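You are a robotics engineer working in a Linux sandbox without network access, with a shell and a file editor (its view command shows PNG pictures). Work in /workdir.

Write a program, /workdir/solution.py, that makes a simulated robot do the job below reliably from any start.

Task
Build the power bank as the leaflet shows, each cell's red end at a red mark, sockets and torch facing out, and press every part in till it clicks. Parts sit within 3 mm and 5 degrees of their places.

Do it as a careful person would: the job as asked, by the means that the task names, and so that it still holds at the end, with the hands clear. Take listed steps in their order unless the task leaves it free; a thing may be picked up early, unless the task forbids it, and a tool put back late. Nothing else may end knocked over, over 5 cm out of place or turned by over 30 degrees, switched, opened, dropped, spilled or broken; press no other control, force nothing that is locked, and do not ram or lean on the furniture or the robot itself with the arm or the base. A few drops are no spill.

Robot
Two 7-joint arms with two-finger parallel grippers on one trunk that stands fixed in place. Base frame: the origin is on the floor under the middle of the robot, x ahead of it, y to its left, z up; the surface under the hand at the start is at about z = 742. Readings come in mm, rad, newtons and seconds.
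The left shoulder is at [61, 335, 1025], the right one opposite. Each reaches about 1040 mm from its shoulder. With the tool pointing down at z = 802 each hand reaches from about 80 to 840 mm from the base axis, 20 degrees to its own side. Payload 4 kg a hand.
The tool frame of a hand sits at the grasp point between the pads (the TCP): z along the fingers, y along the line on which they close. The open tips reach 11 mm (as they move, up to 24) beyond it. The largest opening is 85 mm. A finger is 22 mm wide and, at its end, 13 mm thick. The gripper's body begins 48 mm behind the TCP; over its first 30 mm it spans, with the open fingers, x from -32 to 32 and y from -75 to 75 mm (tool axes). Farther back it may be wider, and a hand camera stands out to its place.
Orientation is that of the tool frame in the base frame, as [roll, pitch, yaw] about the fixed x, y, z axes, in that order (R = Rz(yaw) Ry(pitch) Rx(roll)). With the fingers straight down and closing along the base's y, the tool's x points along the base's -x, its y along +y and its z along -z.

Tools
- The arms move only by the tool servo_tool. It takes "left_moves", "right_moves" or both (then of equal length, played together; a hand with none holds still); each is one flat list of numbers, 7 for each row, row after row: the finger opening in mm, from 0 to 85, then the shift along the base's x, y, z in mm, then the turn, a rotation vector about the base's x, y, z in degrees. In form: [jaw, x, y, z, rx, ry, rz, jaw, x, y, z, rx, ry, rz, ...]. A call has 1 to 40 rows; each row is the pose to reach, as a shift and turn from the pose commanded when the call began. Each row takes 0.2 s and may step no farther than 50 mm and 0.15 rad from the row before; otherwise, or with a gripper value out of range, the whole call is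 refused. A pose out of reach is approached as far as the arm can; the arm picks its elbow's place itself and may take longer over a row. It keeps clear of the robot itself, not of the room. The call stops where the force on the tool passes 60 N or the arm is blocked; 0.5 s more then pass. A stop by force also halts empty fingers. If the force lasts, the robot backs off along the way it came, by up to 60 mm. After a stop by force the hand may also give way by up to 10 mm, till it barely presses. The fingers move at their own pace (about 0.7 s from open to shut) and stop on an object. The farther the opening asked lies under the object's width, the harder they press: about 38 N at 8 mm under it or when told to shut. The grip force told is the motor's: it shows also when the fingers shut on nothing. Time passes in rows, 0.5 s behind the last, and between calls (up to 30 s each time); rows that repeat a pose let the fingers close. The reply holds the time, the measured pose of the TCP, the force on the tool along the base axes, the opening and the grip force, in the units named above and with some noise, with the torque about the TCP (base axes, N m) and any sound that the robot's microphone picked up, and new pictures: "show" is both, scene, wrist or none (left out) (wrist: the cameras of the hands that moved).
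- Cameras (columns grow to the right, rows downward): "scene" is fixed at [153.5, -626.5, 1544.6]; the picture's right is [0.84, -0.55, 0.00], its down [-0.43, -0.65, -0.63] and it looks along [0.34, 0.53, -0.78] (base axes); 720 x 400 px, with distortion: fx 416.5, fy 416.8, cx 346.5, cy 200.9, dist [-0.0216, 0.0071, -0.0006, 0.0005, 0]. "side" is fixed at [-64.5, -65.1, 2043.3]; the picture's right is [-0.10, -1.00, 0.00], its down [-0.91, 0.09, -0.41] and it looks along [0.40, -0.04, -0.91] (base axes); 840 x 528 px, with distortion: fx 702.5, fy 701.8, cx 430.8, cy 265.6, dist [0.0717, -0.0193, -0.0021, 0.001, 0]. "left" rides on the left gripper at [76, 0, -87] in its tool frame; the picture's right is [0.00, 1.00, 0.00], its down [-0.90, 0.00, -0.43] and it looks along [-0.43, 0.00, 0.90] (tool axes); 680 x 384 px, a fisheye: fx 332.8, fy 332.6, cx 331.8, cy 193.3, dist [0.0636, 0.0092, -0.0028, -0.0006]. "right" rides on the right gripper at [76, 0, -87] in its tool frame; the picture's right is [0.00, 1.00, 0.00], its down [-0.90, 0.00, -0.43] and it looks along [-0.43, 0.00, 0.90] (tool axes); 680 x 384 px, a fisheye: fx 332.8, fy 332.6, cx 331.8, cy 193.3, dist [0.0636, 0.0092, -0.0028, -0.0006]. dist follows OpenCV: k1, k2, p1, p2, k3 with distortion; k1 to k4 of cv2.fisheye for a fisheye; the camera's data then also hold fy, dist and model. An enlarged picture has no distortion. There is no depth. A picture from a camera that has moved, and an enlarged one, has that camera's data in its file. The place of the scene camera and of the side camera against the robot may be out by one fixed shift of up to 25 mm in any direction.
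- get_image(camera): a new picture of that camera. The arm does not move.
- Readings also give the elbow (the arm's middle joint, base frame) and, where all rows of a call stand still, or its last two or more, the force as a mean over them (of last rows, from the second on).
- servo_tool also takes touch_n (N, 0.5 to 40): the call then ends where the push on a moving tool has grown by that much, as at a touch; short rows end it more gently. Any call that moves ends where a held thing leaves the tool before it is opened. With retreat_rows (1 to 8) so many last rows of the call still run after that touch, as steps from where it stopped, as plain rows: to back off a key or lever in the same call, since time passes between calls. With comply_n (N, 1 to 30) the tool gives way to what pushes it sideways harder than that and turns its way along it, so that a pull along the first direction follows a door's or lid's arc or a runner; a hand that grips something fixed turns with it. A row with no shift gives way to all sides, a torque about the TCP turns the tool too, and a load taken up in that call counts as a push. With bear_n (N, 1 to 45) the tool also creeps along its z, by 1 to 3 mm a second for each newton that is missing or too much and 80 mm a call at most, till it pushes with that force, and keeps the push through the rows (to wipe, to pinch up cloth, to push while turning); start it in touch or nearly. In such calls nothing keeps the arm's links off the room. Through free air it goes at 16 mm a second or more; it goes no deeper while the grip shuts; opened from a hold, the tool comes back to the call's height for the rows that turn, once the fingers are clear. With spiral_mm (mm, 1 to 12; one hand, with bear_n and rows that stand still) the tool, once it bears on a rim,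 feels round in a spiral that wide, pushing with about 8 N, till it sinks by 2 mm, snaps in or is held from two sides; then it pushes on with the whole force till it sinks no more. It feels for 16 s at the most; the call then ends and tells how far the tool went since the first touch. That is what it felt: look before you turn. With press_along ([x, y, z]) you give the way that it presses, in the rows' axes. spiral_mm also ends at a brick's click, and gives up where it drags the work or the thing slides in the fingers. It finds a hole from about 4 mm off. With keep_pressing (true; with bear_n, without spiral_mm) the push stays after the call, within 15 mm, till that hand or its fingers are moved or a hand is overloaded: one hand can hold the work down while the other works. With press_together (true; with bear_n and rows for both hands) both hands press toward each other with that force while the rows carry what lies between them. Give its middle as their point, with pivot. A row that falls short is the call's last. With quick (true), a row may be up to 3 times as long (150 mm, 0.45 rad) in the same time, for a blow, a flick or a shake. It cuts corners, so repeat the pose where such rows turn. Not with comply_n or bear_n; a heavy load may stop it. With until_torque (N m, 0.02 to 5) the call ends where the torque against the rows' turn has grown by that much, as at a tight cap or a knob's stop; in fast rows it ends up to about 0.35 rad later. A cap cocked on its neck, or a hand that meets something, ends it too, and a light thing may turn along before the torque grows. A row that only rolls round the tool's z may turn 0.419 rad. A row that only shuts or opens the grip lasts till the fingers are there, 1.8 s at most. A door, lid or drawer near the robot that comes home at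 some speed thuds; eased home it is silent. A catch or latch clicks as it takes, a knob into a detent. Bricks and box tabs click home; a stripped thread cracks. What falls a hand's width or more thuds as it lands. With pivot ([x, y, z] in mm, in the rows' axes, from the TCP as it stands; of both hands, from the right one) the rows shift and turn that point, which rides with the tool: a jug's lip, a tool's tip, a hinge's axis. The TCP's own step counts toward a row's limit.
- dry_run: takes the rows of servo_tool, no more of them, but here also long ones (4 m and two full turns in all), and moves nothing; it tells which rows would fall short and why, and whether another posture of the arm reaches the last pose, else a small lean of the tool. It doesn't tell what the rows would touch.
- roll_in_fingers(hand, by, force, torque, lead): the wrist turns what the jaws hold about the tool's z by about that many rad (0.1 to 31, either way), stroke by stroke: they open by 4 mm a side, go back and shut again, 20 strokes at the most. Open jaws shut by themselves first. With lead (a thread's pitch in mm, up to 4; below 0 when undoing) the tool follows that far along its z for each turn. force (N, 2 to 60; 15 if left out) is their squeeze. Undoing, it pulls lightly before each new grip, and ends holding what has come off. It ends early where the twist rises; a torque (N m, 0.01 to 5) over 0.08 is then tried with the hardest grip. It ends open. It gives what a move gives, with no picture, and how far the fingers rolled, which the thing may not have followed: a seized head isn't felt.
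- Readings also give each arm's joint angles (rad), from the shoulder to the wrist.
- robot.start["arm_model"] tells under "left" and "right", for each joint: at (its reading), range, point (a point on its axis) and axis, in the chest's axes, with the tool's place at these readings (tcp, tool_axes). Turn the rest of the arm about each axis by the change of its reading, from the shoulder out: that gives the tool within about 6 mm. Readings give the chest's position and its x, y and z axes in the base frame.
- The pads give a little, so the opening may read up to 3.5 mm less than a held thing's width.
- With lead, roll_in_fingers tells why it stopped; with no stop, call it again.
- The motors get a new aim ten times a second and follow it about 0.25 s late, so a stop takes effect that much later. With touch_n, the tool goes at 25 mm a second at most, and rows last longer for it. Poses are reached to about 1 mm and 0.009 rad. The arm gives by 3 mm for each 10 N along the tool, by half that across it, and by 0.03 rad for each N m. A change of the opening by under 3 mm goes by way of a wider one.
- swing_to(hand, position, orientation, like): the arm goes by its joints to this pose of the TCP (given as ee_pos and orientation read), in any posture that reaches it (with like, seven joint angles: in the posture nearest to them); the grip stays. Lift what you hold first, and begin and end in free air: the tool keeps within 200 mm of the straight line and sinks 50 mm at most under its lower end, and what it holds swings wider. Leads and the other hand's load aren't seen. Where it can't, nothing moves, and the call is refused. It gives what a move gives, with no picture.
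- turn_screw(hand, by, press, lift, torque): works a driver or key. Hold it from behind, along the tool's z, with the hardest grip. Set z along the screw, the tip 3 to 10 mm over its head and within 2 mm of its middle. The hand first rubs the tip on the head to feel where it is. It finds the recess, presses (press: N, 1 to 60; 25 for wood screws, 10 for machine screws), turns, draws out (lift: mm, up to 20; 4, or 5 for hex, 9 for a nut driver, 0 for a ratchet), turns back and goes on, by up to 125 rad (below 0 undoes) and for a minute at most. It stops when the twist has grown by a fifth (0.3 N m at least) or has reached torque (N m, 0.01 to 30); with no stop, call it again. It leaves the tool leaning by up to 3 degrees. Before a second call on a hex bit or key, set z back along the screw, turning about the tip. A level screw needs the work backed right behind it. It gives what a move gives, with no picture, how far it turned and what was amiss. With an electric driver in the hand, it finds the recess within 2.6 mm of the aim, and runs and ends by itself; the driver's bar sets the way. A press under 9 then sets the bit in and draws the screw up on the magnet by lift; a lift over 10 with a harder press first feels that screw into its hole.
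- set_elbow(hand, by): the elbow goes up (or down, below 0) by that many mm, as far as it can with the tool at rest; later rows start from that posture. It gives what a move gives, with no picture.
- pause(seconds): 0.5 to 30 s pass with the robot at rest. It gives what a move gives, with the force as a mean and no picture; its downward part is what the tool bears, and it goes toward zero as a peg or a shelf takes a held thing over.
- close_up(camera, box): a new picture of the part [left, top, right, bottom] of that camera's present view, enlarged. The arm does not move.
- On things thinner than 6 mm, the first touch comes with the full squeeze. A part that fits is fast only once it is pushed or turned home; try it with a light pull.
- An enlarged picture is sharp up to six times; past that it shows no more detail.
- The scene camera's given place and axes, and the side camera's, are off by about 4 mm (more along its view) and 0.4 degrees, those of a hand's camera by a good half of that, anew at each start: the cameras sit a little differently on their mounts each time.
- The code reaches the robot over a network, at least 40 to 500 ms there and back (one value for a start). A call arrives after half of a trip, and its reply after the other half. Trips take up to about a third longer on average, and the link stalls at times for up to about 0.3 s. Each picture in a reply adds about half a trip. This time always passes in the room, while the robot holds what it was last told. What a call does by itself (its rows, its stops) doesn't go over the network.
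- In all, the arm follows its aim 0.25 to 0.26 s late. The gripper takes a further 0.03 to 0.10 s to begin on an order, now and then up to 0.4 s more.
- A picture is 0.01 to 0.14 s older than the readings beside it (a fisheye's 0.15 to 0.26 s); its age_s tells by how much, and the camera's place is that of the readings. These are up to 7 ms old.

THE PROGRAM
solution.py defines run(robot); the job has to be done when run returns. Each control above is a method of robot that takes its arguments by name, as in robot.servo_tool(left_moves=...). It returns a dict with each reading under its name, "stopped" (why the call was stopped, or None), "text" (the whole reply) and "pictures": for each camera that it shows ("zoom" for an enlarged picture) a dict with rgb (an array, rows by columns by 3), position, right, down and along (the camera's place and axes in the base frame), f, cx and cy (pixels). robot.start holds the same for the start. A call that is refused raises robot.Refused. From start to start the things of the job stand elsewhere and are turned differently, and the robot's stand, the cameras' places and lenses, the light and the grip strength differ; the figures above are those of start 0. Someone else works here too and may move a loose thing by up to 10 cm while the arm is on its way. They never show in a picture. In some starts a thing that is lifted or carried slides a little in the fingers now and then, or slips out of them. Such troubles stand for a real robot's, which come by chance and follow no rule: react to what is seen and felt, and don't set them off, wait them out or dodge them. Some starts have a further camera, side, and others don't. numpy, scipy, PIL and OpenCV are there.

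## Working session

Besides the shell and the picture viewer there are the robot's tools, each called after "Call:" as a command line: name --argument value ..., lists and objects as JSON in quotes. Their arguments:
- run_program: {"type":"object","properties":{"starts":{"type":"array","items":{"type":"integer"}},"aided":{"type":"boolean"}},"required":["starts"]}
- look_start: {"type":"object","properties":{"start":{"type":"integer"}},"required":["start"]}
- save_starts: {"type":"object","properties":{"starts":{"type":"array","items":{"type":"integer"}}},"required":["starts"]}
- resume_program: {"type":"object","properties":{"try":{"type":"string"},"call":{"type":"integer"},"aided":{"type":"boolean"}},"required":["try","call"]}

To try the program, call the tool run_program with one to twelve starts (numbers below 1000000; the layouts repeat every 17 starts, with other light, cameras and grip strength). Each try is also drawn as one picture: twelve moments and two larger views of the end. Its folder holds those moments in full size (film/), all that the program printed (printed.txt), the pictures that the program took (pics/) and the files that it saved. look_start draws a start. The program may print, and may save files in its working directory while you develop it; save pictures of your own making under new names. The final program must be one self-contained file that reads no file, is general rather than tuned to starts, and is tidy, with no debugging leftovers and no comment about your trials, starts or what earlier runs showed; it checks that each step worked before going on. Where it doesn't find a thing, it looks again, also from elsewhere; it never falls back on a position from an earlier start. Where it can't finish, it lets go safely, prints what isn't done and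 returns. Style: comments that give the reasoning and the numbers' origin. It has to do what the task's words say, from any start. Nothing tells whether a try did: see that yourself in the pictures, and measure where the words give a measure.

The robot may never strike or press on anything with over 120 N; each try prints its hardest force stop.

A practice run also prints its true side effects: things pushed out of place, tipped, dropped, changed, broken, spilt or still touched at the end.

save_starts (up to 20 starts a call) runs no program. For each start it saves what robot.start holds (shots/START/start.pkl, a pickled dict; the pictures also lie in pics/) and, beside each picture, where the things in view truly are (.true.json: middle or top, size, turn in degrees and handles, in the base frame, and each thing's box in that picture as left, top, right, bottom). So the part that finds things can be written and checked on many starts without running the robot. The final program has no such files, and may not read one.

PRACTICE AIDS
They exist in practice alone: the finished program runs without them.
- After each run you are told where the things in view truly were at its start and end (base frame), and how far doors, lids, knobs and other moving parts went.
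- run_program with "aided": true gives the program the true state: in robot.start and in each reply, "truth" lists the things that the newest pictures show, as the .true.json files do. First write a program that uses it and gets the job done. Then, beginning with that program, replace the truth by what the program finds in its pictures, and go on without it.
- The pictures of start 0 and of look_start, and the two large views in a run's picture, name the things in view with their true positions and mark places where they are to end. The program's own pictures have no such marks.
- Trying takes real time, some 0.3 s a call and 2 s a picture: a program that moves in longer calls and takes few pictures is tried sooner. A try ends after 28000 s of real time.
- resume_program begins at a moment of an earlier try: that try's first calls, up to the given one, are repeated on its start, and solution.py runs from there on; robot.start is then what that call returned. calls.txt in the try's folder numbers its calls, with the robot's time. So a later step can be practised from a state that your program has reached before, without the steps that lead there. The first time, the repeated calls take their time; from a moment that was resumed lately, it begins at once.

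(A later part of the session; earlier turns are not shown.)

View /workdir/tmp/m0.png

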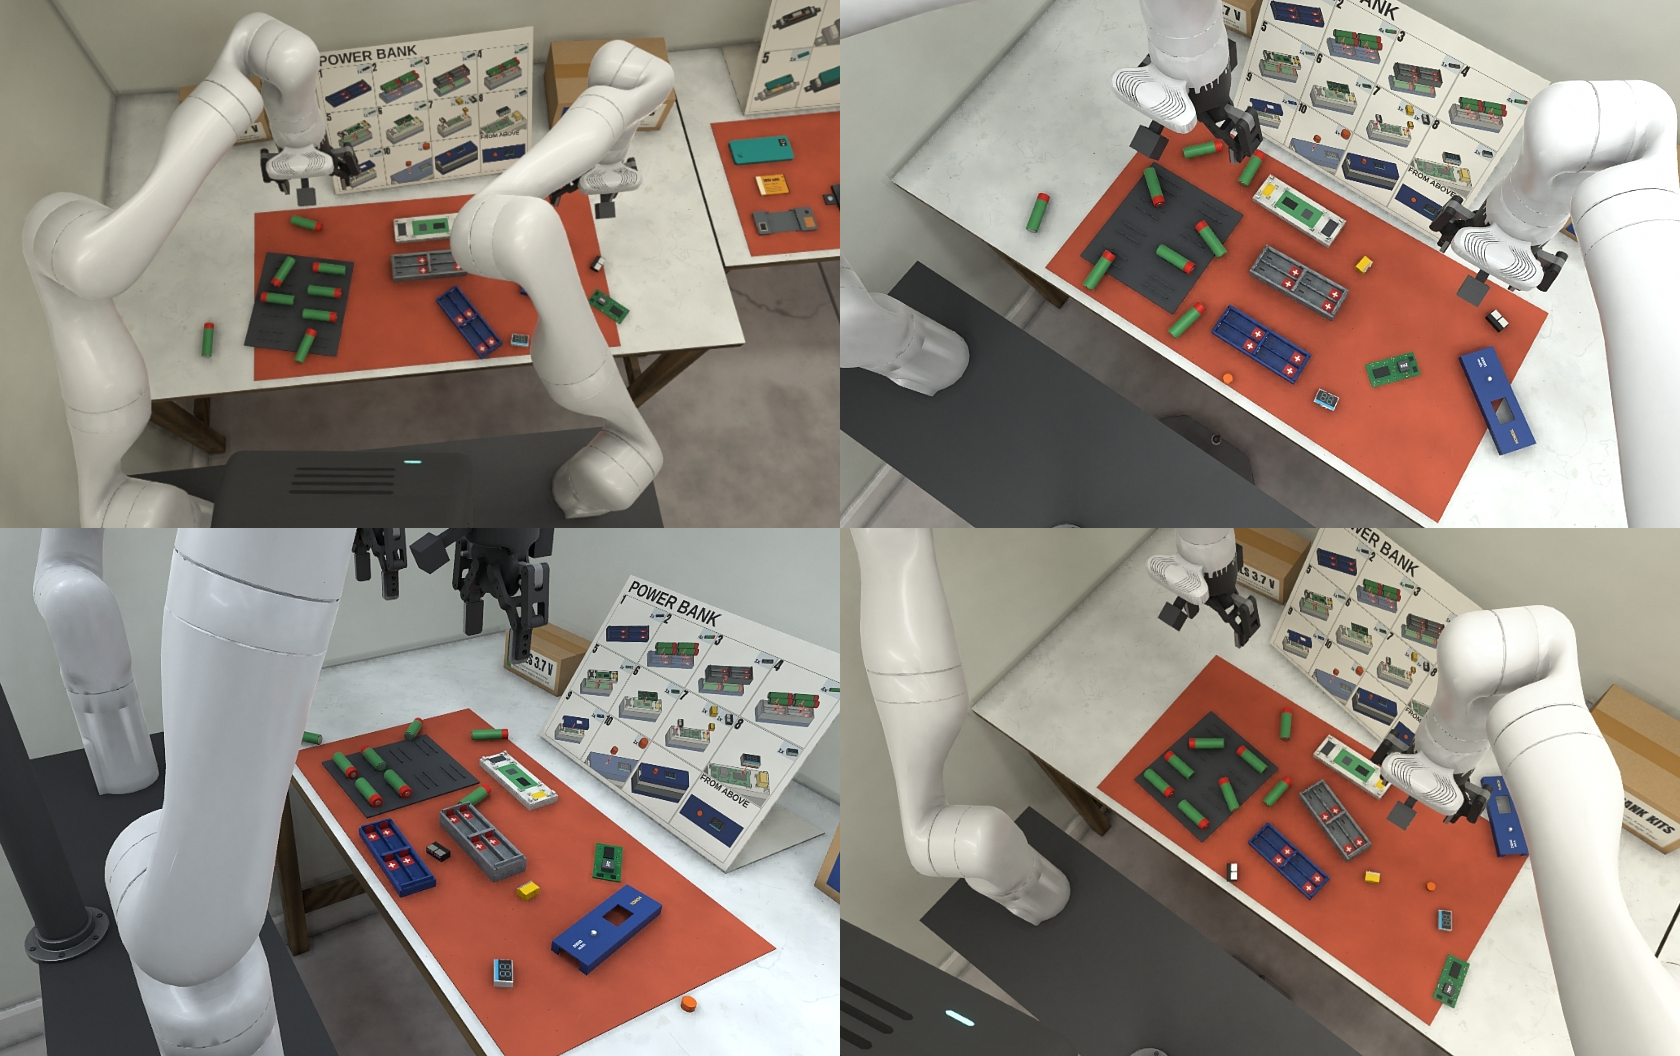

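View /workdir/tmp/m4.png

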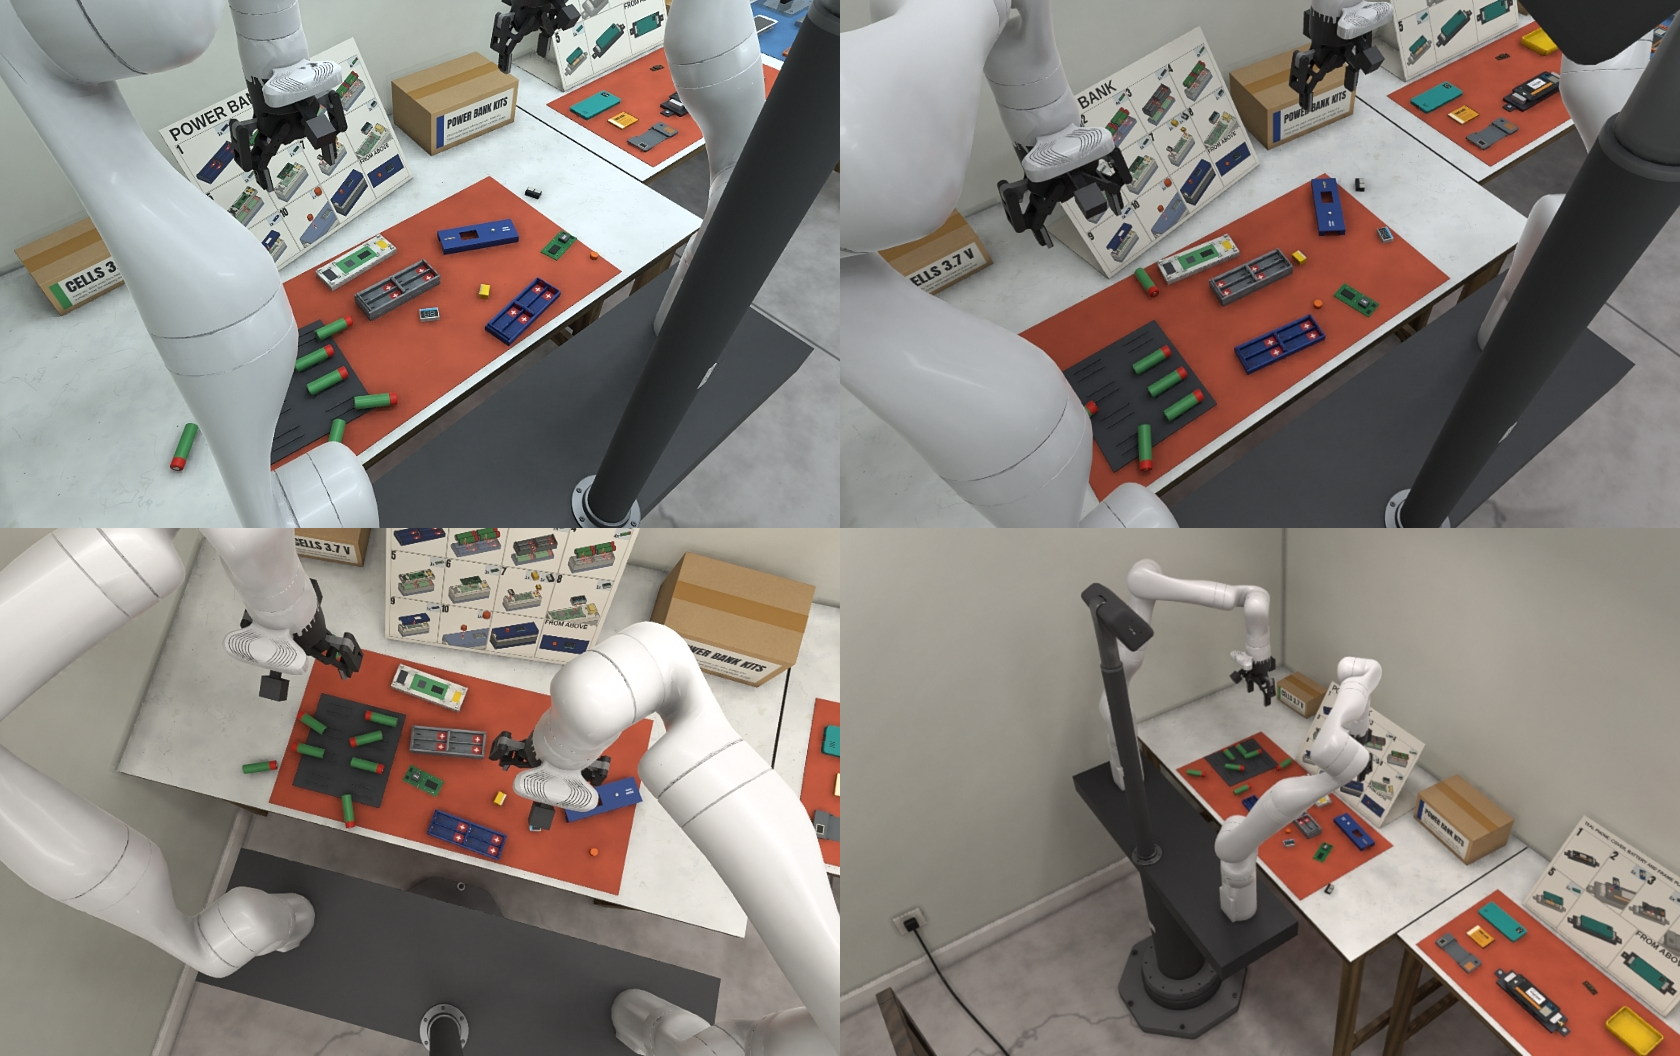

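View /workdir/tmp/m8.png

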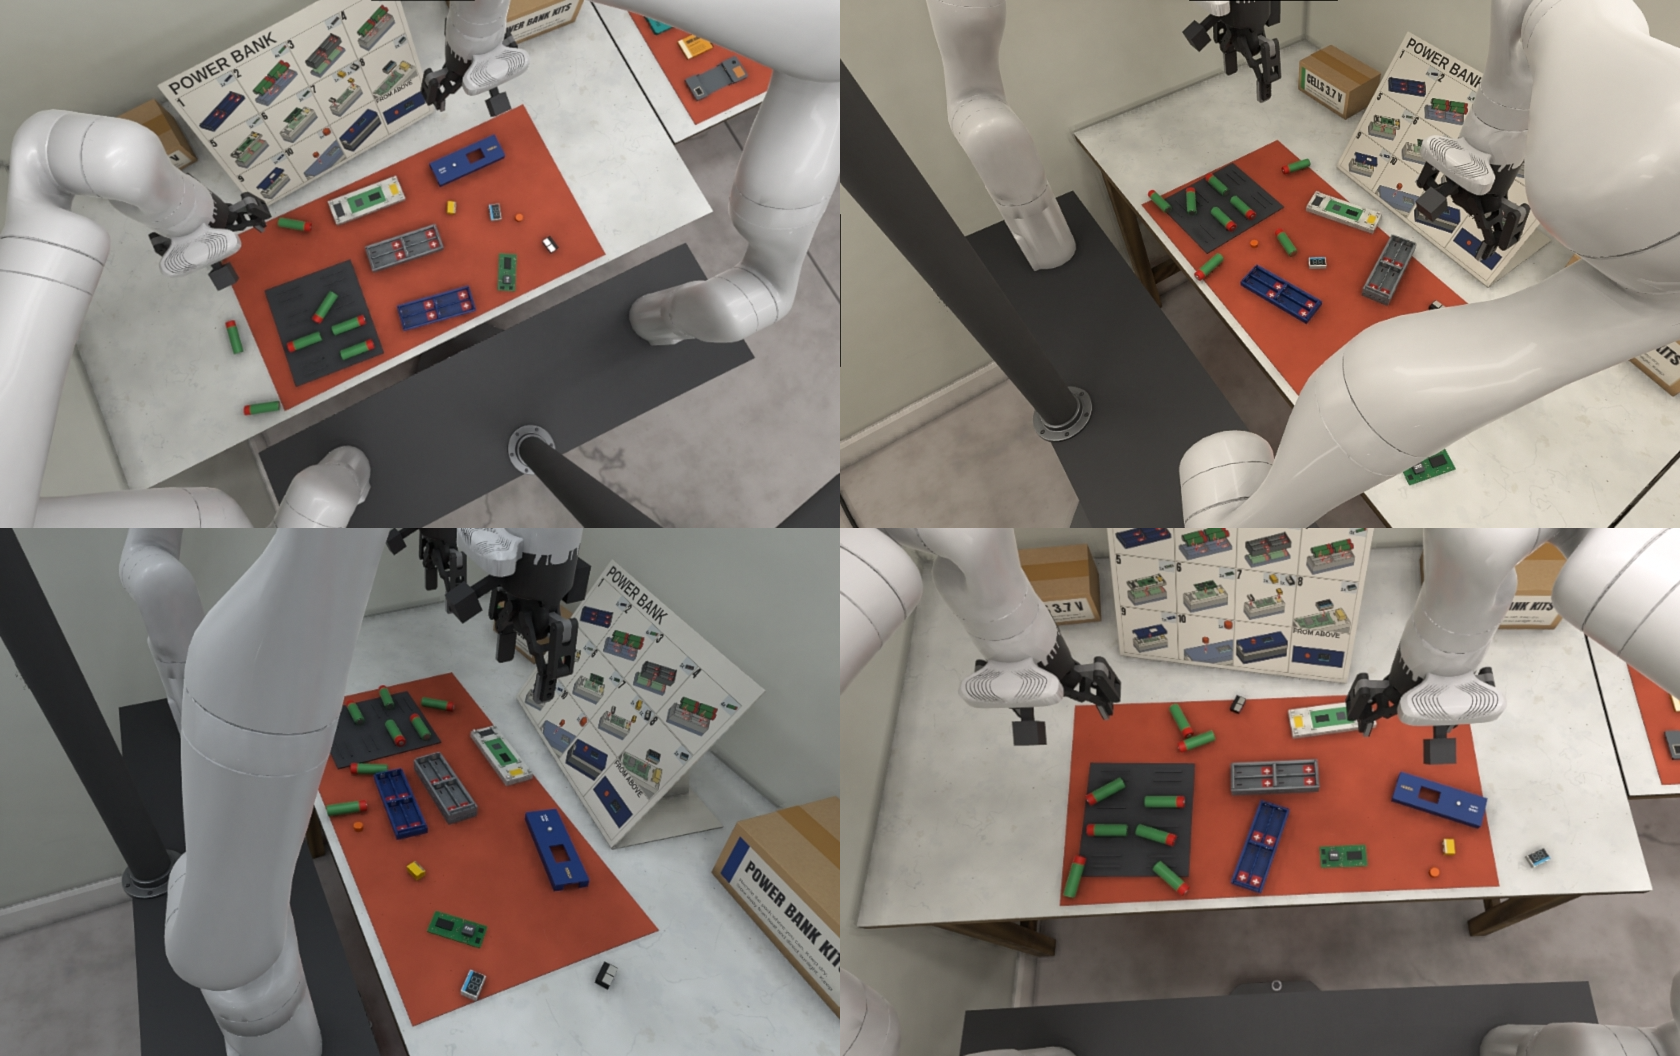

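View /workdir/tmp/m12.png

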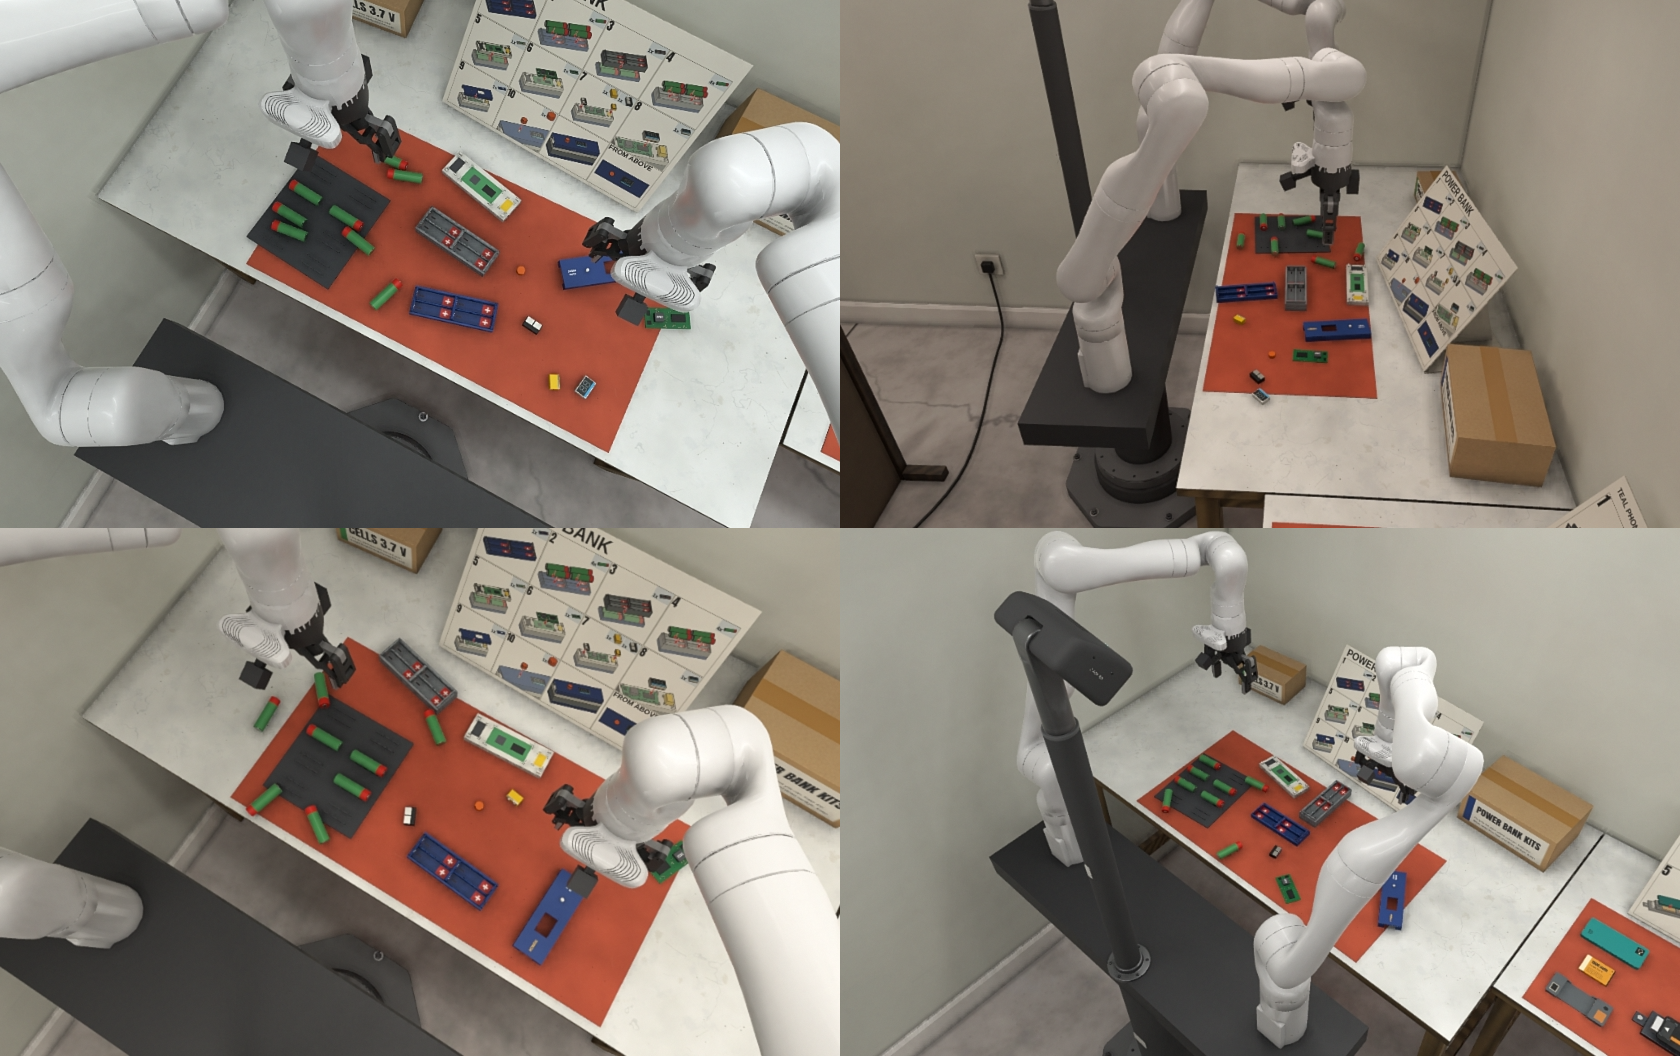

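```bash
cd /workdir; cat > tmp/truth.py <<'E'
import json,glob
for s in range(17):
    T={}
    for f in glob.glob(f'shots/{s}/pics/*.true.json'):
        for t in json.load(open(f))['things']:
            T[(t['name'],tuple(t['centre']))]=t
    print('---',s)
    print(' | '.join(f"{t['name'].split()[-2][:3]}{t['name'].split()[-1][:4]} {int(t['centre'][0])},{int(t['centre'][1])},{int(t['centre'][2])} y{int(t['yaw'])} t{t['tilt']}" for k,t in sorted(T.items())))
E
python3 tmp/truth.py
```

```text
--- 0
socbloc 482,-447,747 y51 t0 | botshel 385,-175,751 y-150 t0 | topshel 494,-336,752 y158 t0 | chadisp 338,-269,747 y-103 t0 | grecell 365,139,757 y-28 t10 | grecell 398,325,749 y-3 t177 | grecell 424,111,755 y-103 t0 | grecell 467,191,755 y77 t87 | grecell 473,100,755 y-103 t0 | grecell 521,89,755 y77 t0 | grecell 522,180,758 y148 t0 | grecell 629,131,751 y-113 t0 | chaboar 392,-451,747 y-134 t0 | celdeck 510,-110,756 y-90 t0 | boadeck 596,-121,751 y-89 t0 | yeltorc 503,-214,748 y-10 t0
--- 1
socbloc 564,-349,747 y161 t0 | botshel 339,-66,751 y-90 t0 | topshel 455,-400,752 y-130 t0 | chadisp 320,-192,747 y-83 t0 | grecell 301,210,755 y1 t8 | grecell 309,50,751 y-11 t0 | grecell 327,354,749 y20 t163 | grecell 380,120,755 y-90 t0 | grecell 437,92,757 y69 t7 | grecell 463,221,758 y-129 t2 | grecell 566,196,751 y-43 t0 | grecell 579,109,751 y5 t0 | chaboar 414,-253,747 y138 t0 | celdeck 452,-63,756 y-88 t0 | boadeck 558,3,751 y88 t0 | yeltorc 533,-133,748 y-99 t0
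--- 2
socbloc 404,-75,747 y15 t0 | botshel 347,-56,751 y88 t0 | topshel 514,-299,752 y14 t0 | chadisp 364,-299,747 y-122 t0 | grecell 350,319,749 y129 t0 | grecell 373,185,755 y-89 t0 | grecell 375,95,755 y-89 t0 | grecell 423,186,755 y91 t0 | grecell 425,96,755 y-89 t0 | grecell 514,11,751 y22 t36 | grecell 529,245,754 y47 t6 | grecell 640,169,751 y-24 t0 | chaboar 600,-198,747 y47 t0 | celdeck 466,-86,756 y90 t0 | boadeck 603,28,751 y-91 t0 | yeltorc 467,-200,748 y99 t0
--- 3
socbloc 275,89,747 y126 t0 | botshel 350,22,751 y-98 t0 | topshel 641,-241,751 y39 t1 | chadisp 417,-248,747 y-151 t0 | grecell 319,207,755 y-98 t0 | grecell 330,296,755 y-98 t0 | grecell 380,290,755 y82 t0 | grecell 387,180,755 y57 t0 | grecell 444,113,751 y-4 t0 | grecell 444,276,758 y127 t2 | grecell 467,187,755 y82 t0 | grecell 567,181,751 y32 t0 | chaboar 339,-304,747 y9 t0 | celdeck 457,-2,756 y-111 t0 | boadeck 568,28,751 y-91 t0 | yeltorc 409,-112,748 y26 t0
--- 4
socbloc 467,-388,745 y113 t0 | botshel 251,-150,751 y-81 t0 | topshel 437,-209,752 y65 t0 | chadisp 345,-18,747 y59 t0 | grecell 241,236,753 y134 t5 | grecell 259,152,755 y-117 t8 | grecell 335,191,755 y-96 t0 | grecell 371,404,749 y138 t148 | grecell 384,185,755 y-96 t0 | grecell 394,275,755 y84 t0 | grecell 417,128,754 y-91 t6 | grecell 465,312,755 y163 t0 | chaboar 328,-319,747 y103 t0 | celdeck 421,-7,756 y-92 t0 | boadeck 527,11,751 y-87 t0 | yeltorc 325,-126,748 y40 t0
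--- 5
socbloc 494,-391,745 y52 t0 | botshel 282,-20,751 y-99 t0 | topshel 484,-294,752 y-33 t0 | chadisp 358,-334,747 y-20 t0 | grecell 255,251,756 y153 t9 | grecell 280,170,755 y-90 t0 | grecell 302,409,749 y-145 t0 | grecell 308,363,749 y-10 t13 | grecell 330,170,755 y-90 t0 | grecell 358,311,755 y-85 t7 | grecell 380,170,755 y-90 t0 | grecell 530,98,751 y178 t0 | chaboar 276,-187,747 y15 t0 | celdeck 425,-62,756 y84 t0 | boadeck 524,-10,751 y-98 t0 | yeltorc 412,-163,748 y-88 t0
--- 6
socbloc 511,-50,747 y13 t0 | botshel 298,47,751 y-95 t0 | topshel 431,-188,752 y121 t0 | chadisp 355,-76,747 y-166 t0 | grecell 282,281,753 y-157 t5 | grecell 324,475,749 y-66 t0 | grecell 380,270,755 y-90 t0 | grecell 380,392,755 y90 t23 | grecell 432,288,757 y119 t11 | grecell 436,402,755 y70 t4 | grecell 480,270,755 y90 t0 | grecell 599,399,751 y-142 t0 | chaboar 381,156,747 y-102 t0 | celdeck 468,129,756 y-80 t0 | boadeck 571,195,751 y-96 t0 | yeltorc 384,1,748 y-103 t0
--- 7
socbloc 302,-428,745 y116 t0 | botshel 320,-58,751 y-94 t0 | topshel 505,-298,752 y-95 t0 | chadisp 315,-218,747 y157 t0 | grecell 225,-58,751 y134 t0 | grecell 253,221,751 y-48 t0 | grecell 334,64,751 y0 t0 | grecell 371,165,757 y-52 t64 | grecell 393,235,755 y86 t0 | grecell 443,232,755 y86 t0 | grecell 461,188,755 y-7 t107 | grecell 519,84,751 y-170 t0 | chaboar 378,-305,747 y-154 t0 | celdeck 405,-165,756 y85 t0 | boadeck 521,-76,751 y-97 t0 | yeltorc 392,-43,748 y104 t0
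--- 8
socbloc 276,-218,747 y-81 t0 | botshel 260,45,751 y-100 t0 | topshel 507,-146,752 y-91 t0 | chadisp 385,-148,747 y162 t0 | grecell 234,424,749 y72 t0 | grecell 255,217,755 y-95 t0 | grecell 304,212,755 y-95 t0 | grecell 312,302,755 y85 t0 | grecell 356,240,757 y122 t5 | grecell 380,421,749 y-7 t0 | grecell 536,227,751 y-125 t0 | grecell 546,410,750 y54 t2 | chaboar 264,-115,747 y-30 t0 | celdeck 396,50,756 y-97 t0 | boadeck 520,76,751 y-94 t0 | yeltorc 432,-73,748 y-120 t0
--- 9
socbloc 563,-217,747 y-172 t0 | botshel 356,-22,751 y-72 t0 | topshel 536,-335,752 y-150 t0 | chadisp 457,-6,747 y145 t0 | grecell 282,107,751 y-166 t0 | grecell 291,313,755 y94 t0 | grecell 344,273,757 y61 t3 | grecell 371,191,755 y-87 t0 | grecell 416,284,755 y93 t0 | grecell 421,194,755 y-87 t0 | grecell 438,69,751 y80 t0 | grecell 590,232,751 y169 t0 | chaboar 346,-395,745 y-18 t0 | celdeck 554,-102,756 y-155 t0 | boadeck 586,66,751 y-62 t0 | yeltorc 373,-215,748 y-5 t0
--- 10
socbloc 462,-392,745 y125 t0 | botshel 326,0,751 y-94 t0 | topshel 512,-184,752 y-102 t0 | chadisp 299,-342,747 y-137 t0 | grecell 229,314,751 y91 t0 | grecell 241,18,751 y-11 t0 | grecell 305,96,751 y155 t170 | grecell 330,260,755 y90 t0 | grecell 380,170,755 y-90 t0 | grecell 402,286,755 y84 t68 | grecell 430,170,755 y90 t0 | grecell 491,230,751 y-39 t0 | chaboar 315,-257,747 y138 t0 | celdeck 407,3,756 y-89 t0 | boadeck 538,49,751 y-91 t0 | yeltorc 299,-144,748 y17 t0
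--- 11
socbloc 656,49,747 y63 t0 | botshel 392,18,751 y159 t0 | topshel 458,-282,752 y68 t0 | chadisp 353,-427,745 y-67 t0 | grecell 343,163,755 y-133 t9 | grecell 353,315,755 y-15 t7 | grecell 415,188,758 y-110 t0 | grecell 428,267,755 y87 t0 | grecell 474,175,755 y-93 t0 | grecell 496,274,757 y120 t28 | grecell 585,123,751 y110 t156 | grecell 625,149,751 y-154 t0 | chaboar 370,-116,747 y-90 t0 | celdeck 510,-10,756 y-90 t0 | boadeck 620,-116,751 y96 t0 | yeltorc 376,-287,748 y86 t0
--- 12
socbloc 443,-111,747 y173 t0 | botshel 406,22,751 y-75 t0 | topshel 591,-179,752 y-54 t0 | chadisp 389,-233,747 y-10 t0 | grecell 375,140,751 y-18 t0 | grecell 397,347,755 y96 t98 | grecell 424,363,755 y85 t1 | grecell 437,230,755 y78 t90 | grecell 465,269,755 y-96 t0 | grecell 473,358,755 y84 t0 | grecell 587,215,751 y108 t94 | grecell 603,252,751 y-88 t0 | chaboar 562,-312,747 y-64 t0 | celdeck 518,72,756 y-98 t0 | boadeck 634,81,751 y-104 t0 | yeltorc 373,-184,748 y-64 t0
--- 13
socbloc 371,-319,747 y-137 t0 | botshel 324,-35,751 y10 t0 | topshel 541,-163,752 y-172 t0 | chadisp 383,-372,746 y136 t4 | grecell 291,186,751 y90 t0 | grecell 347,275,755 y-85 t0 | grecell 384,156,755 y95 t45 | grecell 397,279,755 y95 t0 | grecell 458,284,758 y26 t0 | grecell 501,215,758 y-16 t0 | grecell 513,98,751 y155 t0 | grecell 606,149,751 y-104 t29 | chaboar 482,-245,747 y178 t0 | celdeck 445,-17,756 y-89 t0 | boadeck 595,12,751 y-91 t0 | yeltorc 317,-138,748 y55 t0
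--- 14
socbloc 439,11,747 y-64 t0 | botshel 397,-96,751 y-95 t0 | topshel 417,-268,752 y177 t0 | chadisp 553,-322,747 y20 t0 | grecell 334,234,753 y164 t5 | grecell 346,134,754 y57 t9 | grecell 430,120,755 y-90 t0 | grecell 466,323,749 y6 t0 | grecell 480,120,755 y-90 t0 | grecell 480,210,755 y90 t0 | grecell 552,265,754 y-136 t7 | grecell 597,59,751 y52 t45 | chaboar 597,-392,747 y156 t0 | celdeck 664,135,756 y-104 t0 | boadeck 635,-67,751 y-88 t0 | yeltorc 558,-122,748 y170 t0
--- 15
socbloc 367,-40,747 y102 t0 | botshel 440,8,751 y91 t0 | topshel 439,-328,752 y-150 t0 | chadisp 312,-226,747 y158 t0 | grecell 296,44,751 y-14 t0 | grecell 304,270,756 y-142 t10 | grecell 377,277,755 y95 t0 | grecell 385,187,755 y-85 t0 | grecell 426,281,755 y95 t0 | grecell 434,192,755 y-85 t0 | grecell 476,286,755 y-85 t0 | grecell 499,139,754 y-79 t5 | chaboar 308,-130,747 y-120 t0 | celdeck 566,-36,756 y0 t0 | boadeck 572,109,751 y-101 t0 | yeltorc 475,-179,748 y171 t0
--- 16
socbloc 386,-439,745 y-2 t0 | botshel 482,-27,751 y5 t0 | topshel 531,-319,752 y-99 t0 | chadisp 456,-112,747 y102 t0 | grecell 332,207,751 y-102 t0 | grecell 399,83,755 y179 t0 | grecell 430,210,755 y90 t0 | grecell 468,32,751 y-5 t0 | grecell 480,120,755 y-90 t0 | grecell 480,210,755 y90 t0 | grecell 564,116,755 y-172 t7 | grecell 572,167,754 y152 t5 | chaboar 354,-5,747 y66 t0 | celdeck 625,-311,756 y91 t0 | boadeck 613,-29,751 y-101 t0 | yeltorc 428,-316,748 y110 t0
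```

```bash
cd /workdir; cat > solution.py <<'E'
import numpy as np, time
from scipy.spatial.transform import Rotation as Rot
from PIL import Image
def run(robot):
    s=robot.start
    print([k for k in s])
    print(s.get('truth'))
    print([m for m in dir(robot) if not m.startswith('_')])
    # move right hand to look at leaflet
    def go(hand,pos,R,jaw=85,show='none'):
        nonlocal s
        p0=np.array(s[hand+'_ee_pos']);R0=Rot.from_euler('xyz',s[hand+'_orientation'])
        d=np.array(pos)-p0; rv=(R*R0.inv()).as_rotvec()
        n=int(max(np.linalg.norm(d)/40,np.linalg.norm(rv)/0.12))+1
        rows=[]
        for i in range(1,n+1): rows+=[jaw,*(d*i/n),*np.degrees(rv*i/n)]
        rows+=rows[-7:]
        s=robot.servo_tool(**{hand+'_moves':[float(x) for x in rows]},show=show)
        print(s['text'])
    down=Rot.from_euler('xyz',[np.pi,0,np.pi])
    go('left',[450,300,1050],down)
    R=Rot.from_euler('y',-30,degrees=True)*down
    go('right',[600,-50,1010],R,show='wrist')
    for b in ([170,0,510,192],[170,100,510,292],[0,0,340,192],[340,0,680,192]):
        r=robot.close_up(camera='right',box=b)
        print(r['text']); print({k:(v if k!='rgb' else v.shape) for k,v in r['pictures']['zoom'].items()})
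E
```

```text
(no output)
```

Call:
run_program --starts '[0]' --aided true

```text
start 0: the program ran to its end; ended at 6 s after 6 calls; force stops 0; side effects: none; picture: runs/002_start0/film.png
truly, at the start (base frame, mm): blue bottom shell middle [385.0, -175.0, 751.0], turned -150.0 degrees; green cell middle [398.0, 325.0, 749.0], turned -3.0 degrees; green cell middle [467.0, 191.0, 755.0], turned 77.0 degrees; green cell middle [522.0, 180.0, 758.0], turned 148.0 degrees; green cell middle [629.0, 131.0, 751.0], turned -113.0 degrees; grey cell deck middle [510.0, -110.0, 756.0], turned -90.0 degrees; green cell middle [365.0, 139.0, 757.0], turned -28.0 degrees; green cell middle [424.0, 111.0, 755.0], turned -103.0 degrees; green cell middle [473.0, 100.0, 755.0], turned -103.0 degrees; green cell middle [521.0, 89.0, 755.0], turned 77.0 degrees; white board deck middle [596.0, -121.0, 751.0], turned -89.0 degrees; green charger board middle [392.0, -451.0, 747.0], turned -134.0 degrees; black socket block middle [482.0, -447.0, 747.0], turned 51.0 degrees; yellow torch middle [503.0, -214.0, 748.0], turned -10.0 degrees; charge display middle [338.0, -269.0, 747.0], turned -103.0 degrees; blue top shell middle [494.0, -336.0, 752.0], turned 158.0 degrees
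truly, at the end (base frame, mm): blue bottom shell middle [385.0, -175.0, 751.0], turned -150.0 degrees; green cell middle [398.0, 325.0, 749.0], turned -3.0 degrees; green cell middle [467.0, 191.0, 755.0], turned 77.0 degrees; green cell middle [522.0, 180.0, 758.0], turned 148.0 degrees; green cell middle [629.0, 131.0, 751.0], turned -113.0 degrees; grey cell deck middle [510.0, -110.0, 756.0], turned -90.0 degrees; green cell middle [365.0, 139.0, 757.0], turned -28.0 degrees; green cell middle [424.0, 111.0, 755.0], turned -103.0 degrees; green cell middle [473.0, 100.0, 755.0], turned -103.0 degrees; green cell middle [521.0, 89.0, 755.0], turned 77.0 degrees; white board deck middle [596.0, -121.0, 751.0], turned -89.0 degrees; green charger board middle [392.0, -451.0, 747.0], turned -134.0 degrees; black socket block middle [482.0, -447.0, 747.0], turned 51.0 degrees; yellow torch middle [503.0, -214.0, 748.0], turned -10.0 degrees; charge display middle [338.0, -269.0, 747.0], turned -103.0 degrees; blue top shell middle [494.0, -336.0, 752.0], turned 158.0 degrees
.274, 0.232, -0.447, 1.609, 0.101, 1.323, 2.953]
left_elbow: [147.1, 361.6, 1434.8]
right_ee_pos: [505.0, -371.8, 993.1]
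right_orientation: [3.141, 0.002, -3.14]
right_force: [0.5, -0.2, 0.0]
right_moment: [-0.03, 0.01, -0.01]
right_opening: 85.3
right_gripper_force: 0.1
right_joint angles: [0.686, 0.646, 1.333, 1.597, -0.635, 1.407, -2.431]
right_elbow: [266.8, -170.4, 1357.2]
left joints allow a turn about the tool's z of: [0.175, -6.283]
chest position: [0.2, 0.0, 1024.7]
chest axes: [[1.0, 0.0001, 0.0], [-0.0001, 1.0, 0.0], [0.0, 0.0, 1.0]]
clock: 5.0
left_ee_pos: [447.5, 297.8, 1049.2]
left_orientation: [3.141, 0.0, 3.142]
left_force: [-0.3, 0.1, -0.8]
left_moment: [0.0, 0.04, 0.02]
left_opening: 85.2
left_gripper_force: 0.1
left_joint angles: [-0.274, 0.232, -0.447, 1.609, 0.103, 1.323, 2.953]
left_elbow: [147.1, 361.6, 1434.8]
right_ee_pos: [599.7, -47.8, 1009.5]
right_orientation: [3.14, 0.522, 3.138]
right_force: [0.5, -0.4, 0.2]
right_moment: [0.01, -0.03, -0.02]
right_opening: 85.3
right_gripper_force: 0.0
right_joint angles: [1.374, 0.841, 1.464, 1.539, -0.895, 0.995, -3.025]
right_elbow: [133.3, -20.4, 1298.8]
right joints allow a turn about the tool's z of: [0.175, -6.283]
chest position: [0.2, 0.0, 1024.7]
chest axes: [[1.0, 0.0, 0.0], [0.0, 1.0, 0.0], [0.0, 0.0, 1.0]]
1.68 times; it has an f, cx and cy of its own
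{'position': array([ 490.7,  -47.8, 1046.3]), 'right': array([0.0032, 1.    , 0.0027]), 'down': array([ 0.5687, -0.0041,  0.8226]), 'along': array([ 0.8226, -0.0011, -0.5687]), 'f': 557.5, 'cx': 320.7, 'cy': 536.0, 'age_s': 0.203, 'rgb': (680, 680, 3)}
1.81 times; it has an f, cx and cy of its own
{'position': array([ 490.7,  -48. , 1046.3]), 'right': array([0.0034, 1.    , 0.0029]), 'down': array([ 0.5687, -0.0043,  0.8225]), 'along': array([ 0.8225, -0.0011, -0.5687]), 'f': 602.6, 'cx': 321.0, 'cy': 334.2, 'age_s': 0.216, 'rgb': (680, 680, 3)}
1.28 times; it has an f, cx and cy of its own
{'position': array([ 490.8,  -48.1, 1046.3]), 'right': array([0.0035, 1.    , 0.0029]), 'down': array([ 0.5687, -0.0044,  0.8225]), 'along': array([ 0.8225, -0.0012, -0.5687]), 'f': 424.6, 'cx': 668.3, 'cy': 535.6, 'age_s': 0.216, 'rgb': (680, 680, 3)}
1.20 times; it has an f, cx and cy of its own
{'position': array([ 490.7,  -48.1, 1046.4]), 'right': array([0.0034, 1.    , 0.003 ]), 'down': array([ 0.5687, -0.0044,  0.8225]), 'along': array([ 0.8225, -0.0011, -0.5687]), 'f': 398.4, 'cx': -9.9, 'cy': 532.2, 'age_s': 0.202, 'rgb': (680, 680, 3)}
```

```bash
cd /workdir; ls -R runs/002_start0; head -c 3000 runs/002_start0/printed.txt; cat runs/002_start0/calls.txt; cd runs/002_start0/pics; python3 -c "
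from PIL import Image
import glob
fs=sorted(glob.glob('*zoom*.png'));print(fs)
im=Image.new('RGB',(1360,1360))
for i,f in enumerate(fs): im.paste(Image.open(f).rotate(180),(680*(i%2),680*(i//2)))
im.save('/workdir/tmp/a.png')"
```

```text
runs/002_start0:
calls.txt
film
film.png
pics
printed.txt
solution.py

runs/002_start0/film:
00_0s.png
01_0s.png
02_0s.png
03_5s.png
04_5s.png
05_5s.png
06_5s.png
07_5s.png
08_5s.png
09_6s.png
10_6s.png
11_6s.png

runs/002_start0/pics:
000_left.json
000_left.png
000_right.json
000_right.png
000_scene.json
000_scene.png
000_side.json
000_side.png
002_right.json
002_right.png
004_zoom.json
004_zoom.png
005_zoom.json
005_zoom.png
006_zoom.json
006_zoom.png
007_zoom.json
007_zoom.png
['stopped', 'text', 'clock', 'left_ee_pos', 'left_orientation', 'left_force', 'left_moment', 'left_opening', 'left_gripper_force', 'left_joint angles', 'left_elbow', 'right_ee_pos', 'right_orientation', 'right_force', 'right_moment', 'right_opening', 'right_gripper_force', 'right_joint angles', 'right_elbow', 'chest position', 'chest axes', 'truth', 'pictures', 'arm_model']
[{'name': 'blue bottom shell', 'centre': [385.0, -175.0, 751.0], 'size': [148.0, 51.0, 18.0], 'yaw': -150.0, 'tilt': 0, 'foot_top_z': [742.0, 760.0]}, {'name': 'green cell', 'centre': [398.0, 325.0, 749.0], 'size': [65.0, 18.0, 18.0], 'yaw': -3.0, 'tilt': 177, 'foot_top_z': [740.0, 759.0]}, {'name': 'green cell', 'centre': [467.0, 191.0, 755.0], 'size': [65.0, 18.0, 18.0], 'yaw': 77.0, 'tilt': 87, 'foot_top_z': [746.0, 765.0]}, {'name': 'green cell', 'centre': [522.0, 180.0, 758.0], 'size': [65.0, 18.0, 18.0], 'yaw': 148.0, 'tilt': 0, 'foot_top_z': [749.0, 767.0]}, {'name': 'green cell', 'centre': [629.0, 131.0, 751.0], 'size': [65.0, 18.0, 18.0], 'yaw': -113.0, 'tilt': 0, 'foot_top_z': [742.0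, 760.0]}, {'name': 'grey cell deck', 'centre': [510.0, -110.0, 756.0], 'size': [148.0, 51.0, 28.0], 'yaw': -90.0, 'tilt': 0, 'foot_top_z': [742.0, 770.0]}, {'name': 'green cell', 'centre': [365.0, 139.0, 757.0], 'size': [65.0, 18.0, 18.0], 'yaw': -28.0, 'tilt': 10, 'foot_top_z': [743.0, 772.0]}, {'name': 'green cell', 'centre': [424.0, 111.0, 755.0], 'size': [65.0, 18.0, 18.0], 'yaw': -103.0, 'tilt': 0, 'foot_top_z': [746.0, 764.0]}, {'name': 'green cell', 'centre': [473.0, 100.0, 755.0], 'size': [65.0, 18.0, 18.0], 'yaw': -103.0, 'tilt': 0, 'foot_top_z': [746.0, 764.0]}, {'name': 'green cell', 'centre': [521.0, 89.0, 755.0], 'size': [65.0, 18.0, 18.0], 'yaw': 77.0, 'tilt': 0, 'foot_top_z': [746.0, 764.0]}, {'name': 'white board deck', 'centre': [596.0, -121.0, 751.0], 'size': [148.0, 51.0, 18.0], 'yaw': -89.0, 'tilt': 0, 'foot_top_z': [742.0, 760.0]}, {'name': 'green charger board', 'centre': [392.0, -451.0, 747.0], 'size': [76.0, 36.0, 11.0], 'yaw': -134.0, 'tilt': 0, 'foot_top_z': [742.0, 753.0]}, {'name': 'black socket block', 'centre': [482.0, -447.0, 747.0], 'size': [18.0, 30.0, 11.0], 'yaw': 51.0, 'tilt': 0, 'foot_top_z': [742.0, 753.0]}, {'name': 'yellow torch', 'centre': [503.0, -214.0, 748.0], 'size': [16.0, 24.0, 12.0], 'yaw': -10.0, 'tilt': 0, 'foot_top_z': [742.0, 754.0]}, {'name': 'charge display', 'centre': [338.0, -269.0, 747.0], 'size': [32.0, 21.0, 10.0], 'yaw': -103.0, 'tilt': 0, 'foot_top_z': [742.0, 752.0]}, {'name': 'blue top shell', 'centre': [494.0, -336.0, 752.0], 'size': [148.0, 51.0, 20.0], 'yaw': 158.0, 'tilt': 0, 'foot_top_z': [742.0, 762.0]}]
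['Refused', 'start']
clock: 2.3
left_ee_pos: [447.4, 297.7, 1049.1]
left_orientation: [-3.14, 0.002, -3.14]
left_force: [0.8, -0.4, -1.1]
left_moment: [-0.01, 0.0, 0.0]
left_opening: 85.2
left_gripper_force: 0.1
left_joint angles: [-0.274, 0.232, -0.447, 1.609, 0.101, 1.323, 2.953]
left_elbow: [147.1, 361.6, 1434.8]
rig1 2.3 s servo_tool
2 5.0 s servo_tool
3 5.2 s close_up
4 5.4 s close_up
5 5.6 s close_up
6 5.8 s close_up
['004_zoom.png', '005_zoom.png', '006_zoom.png', '007_zoom.png']
```

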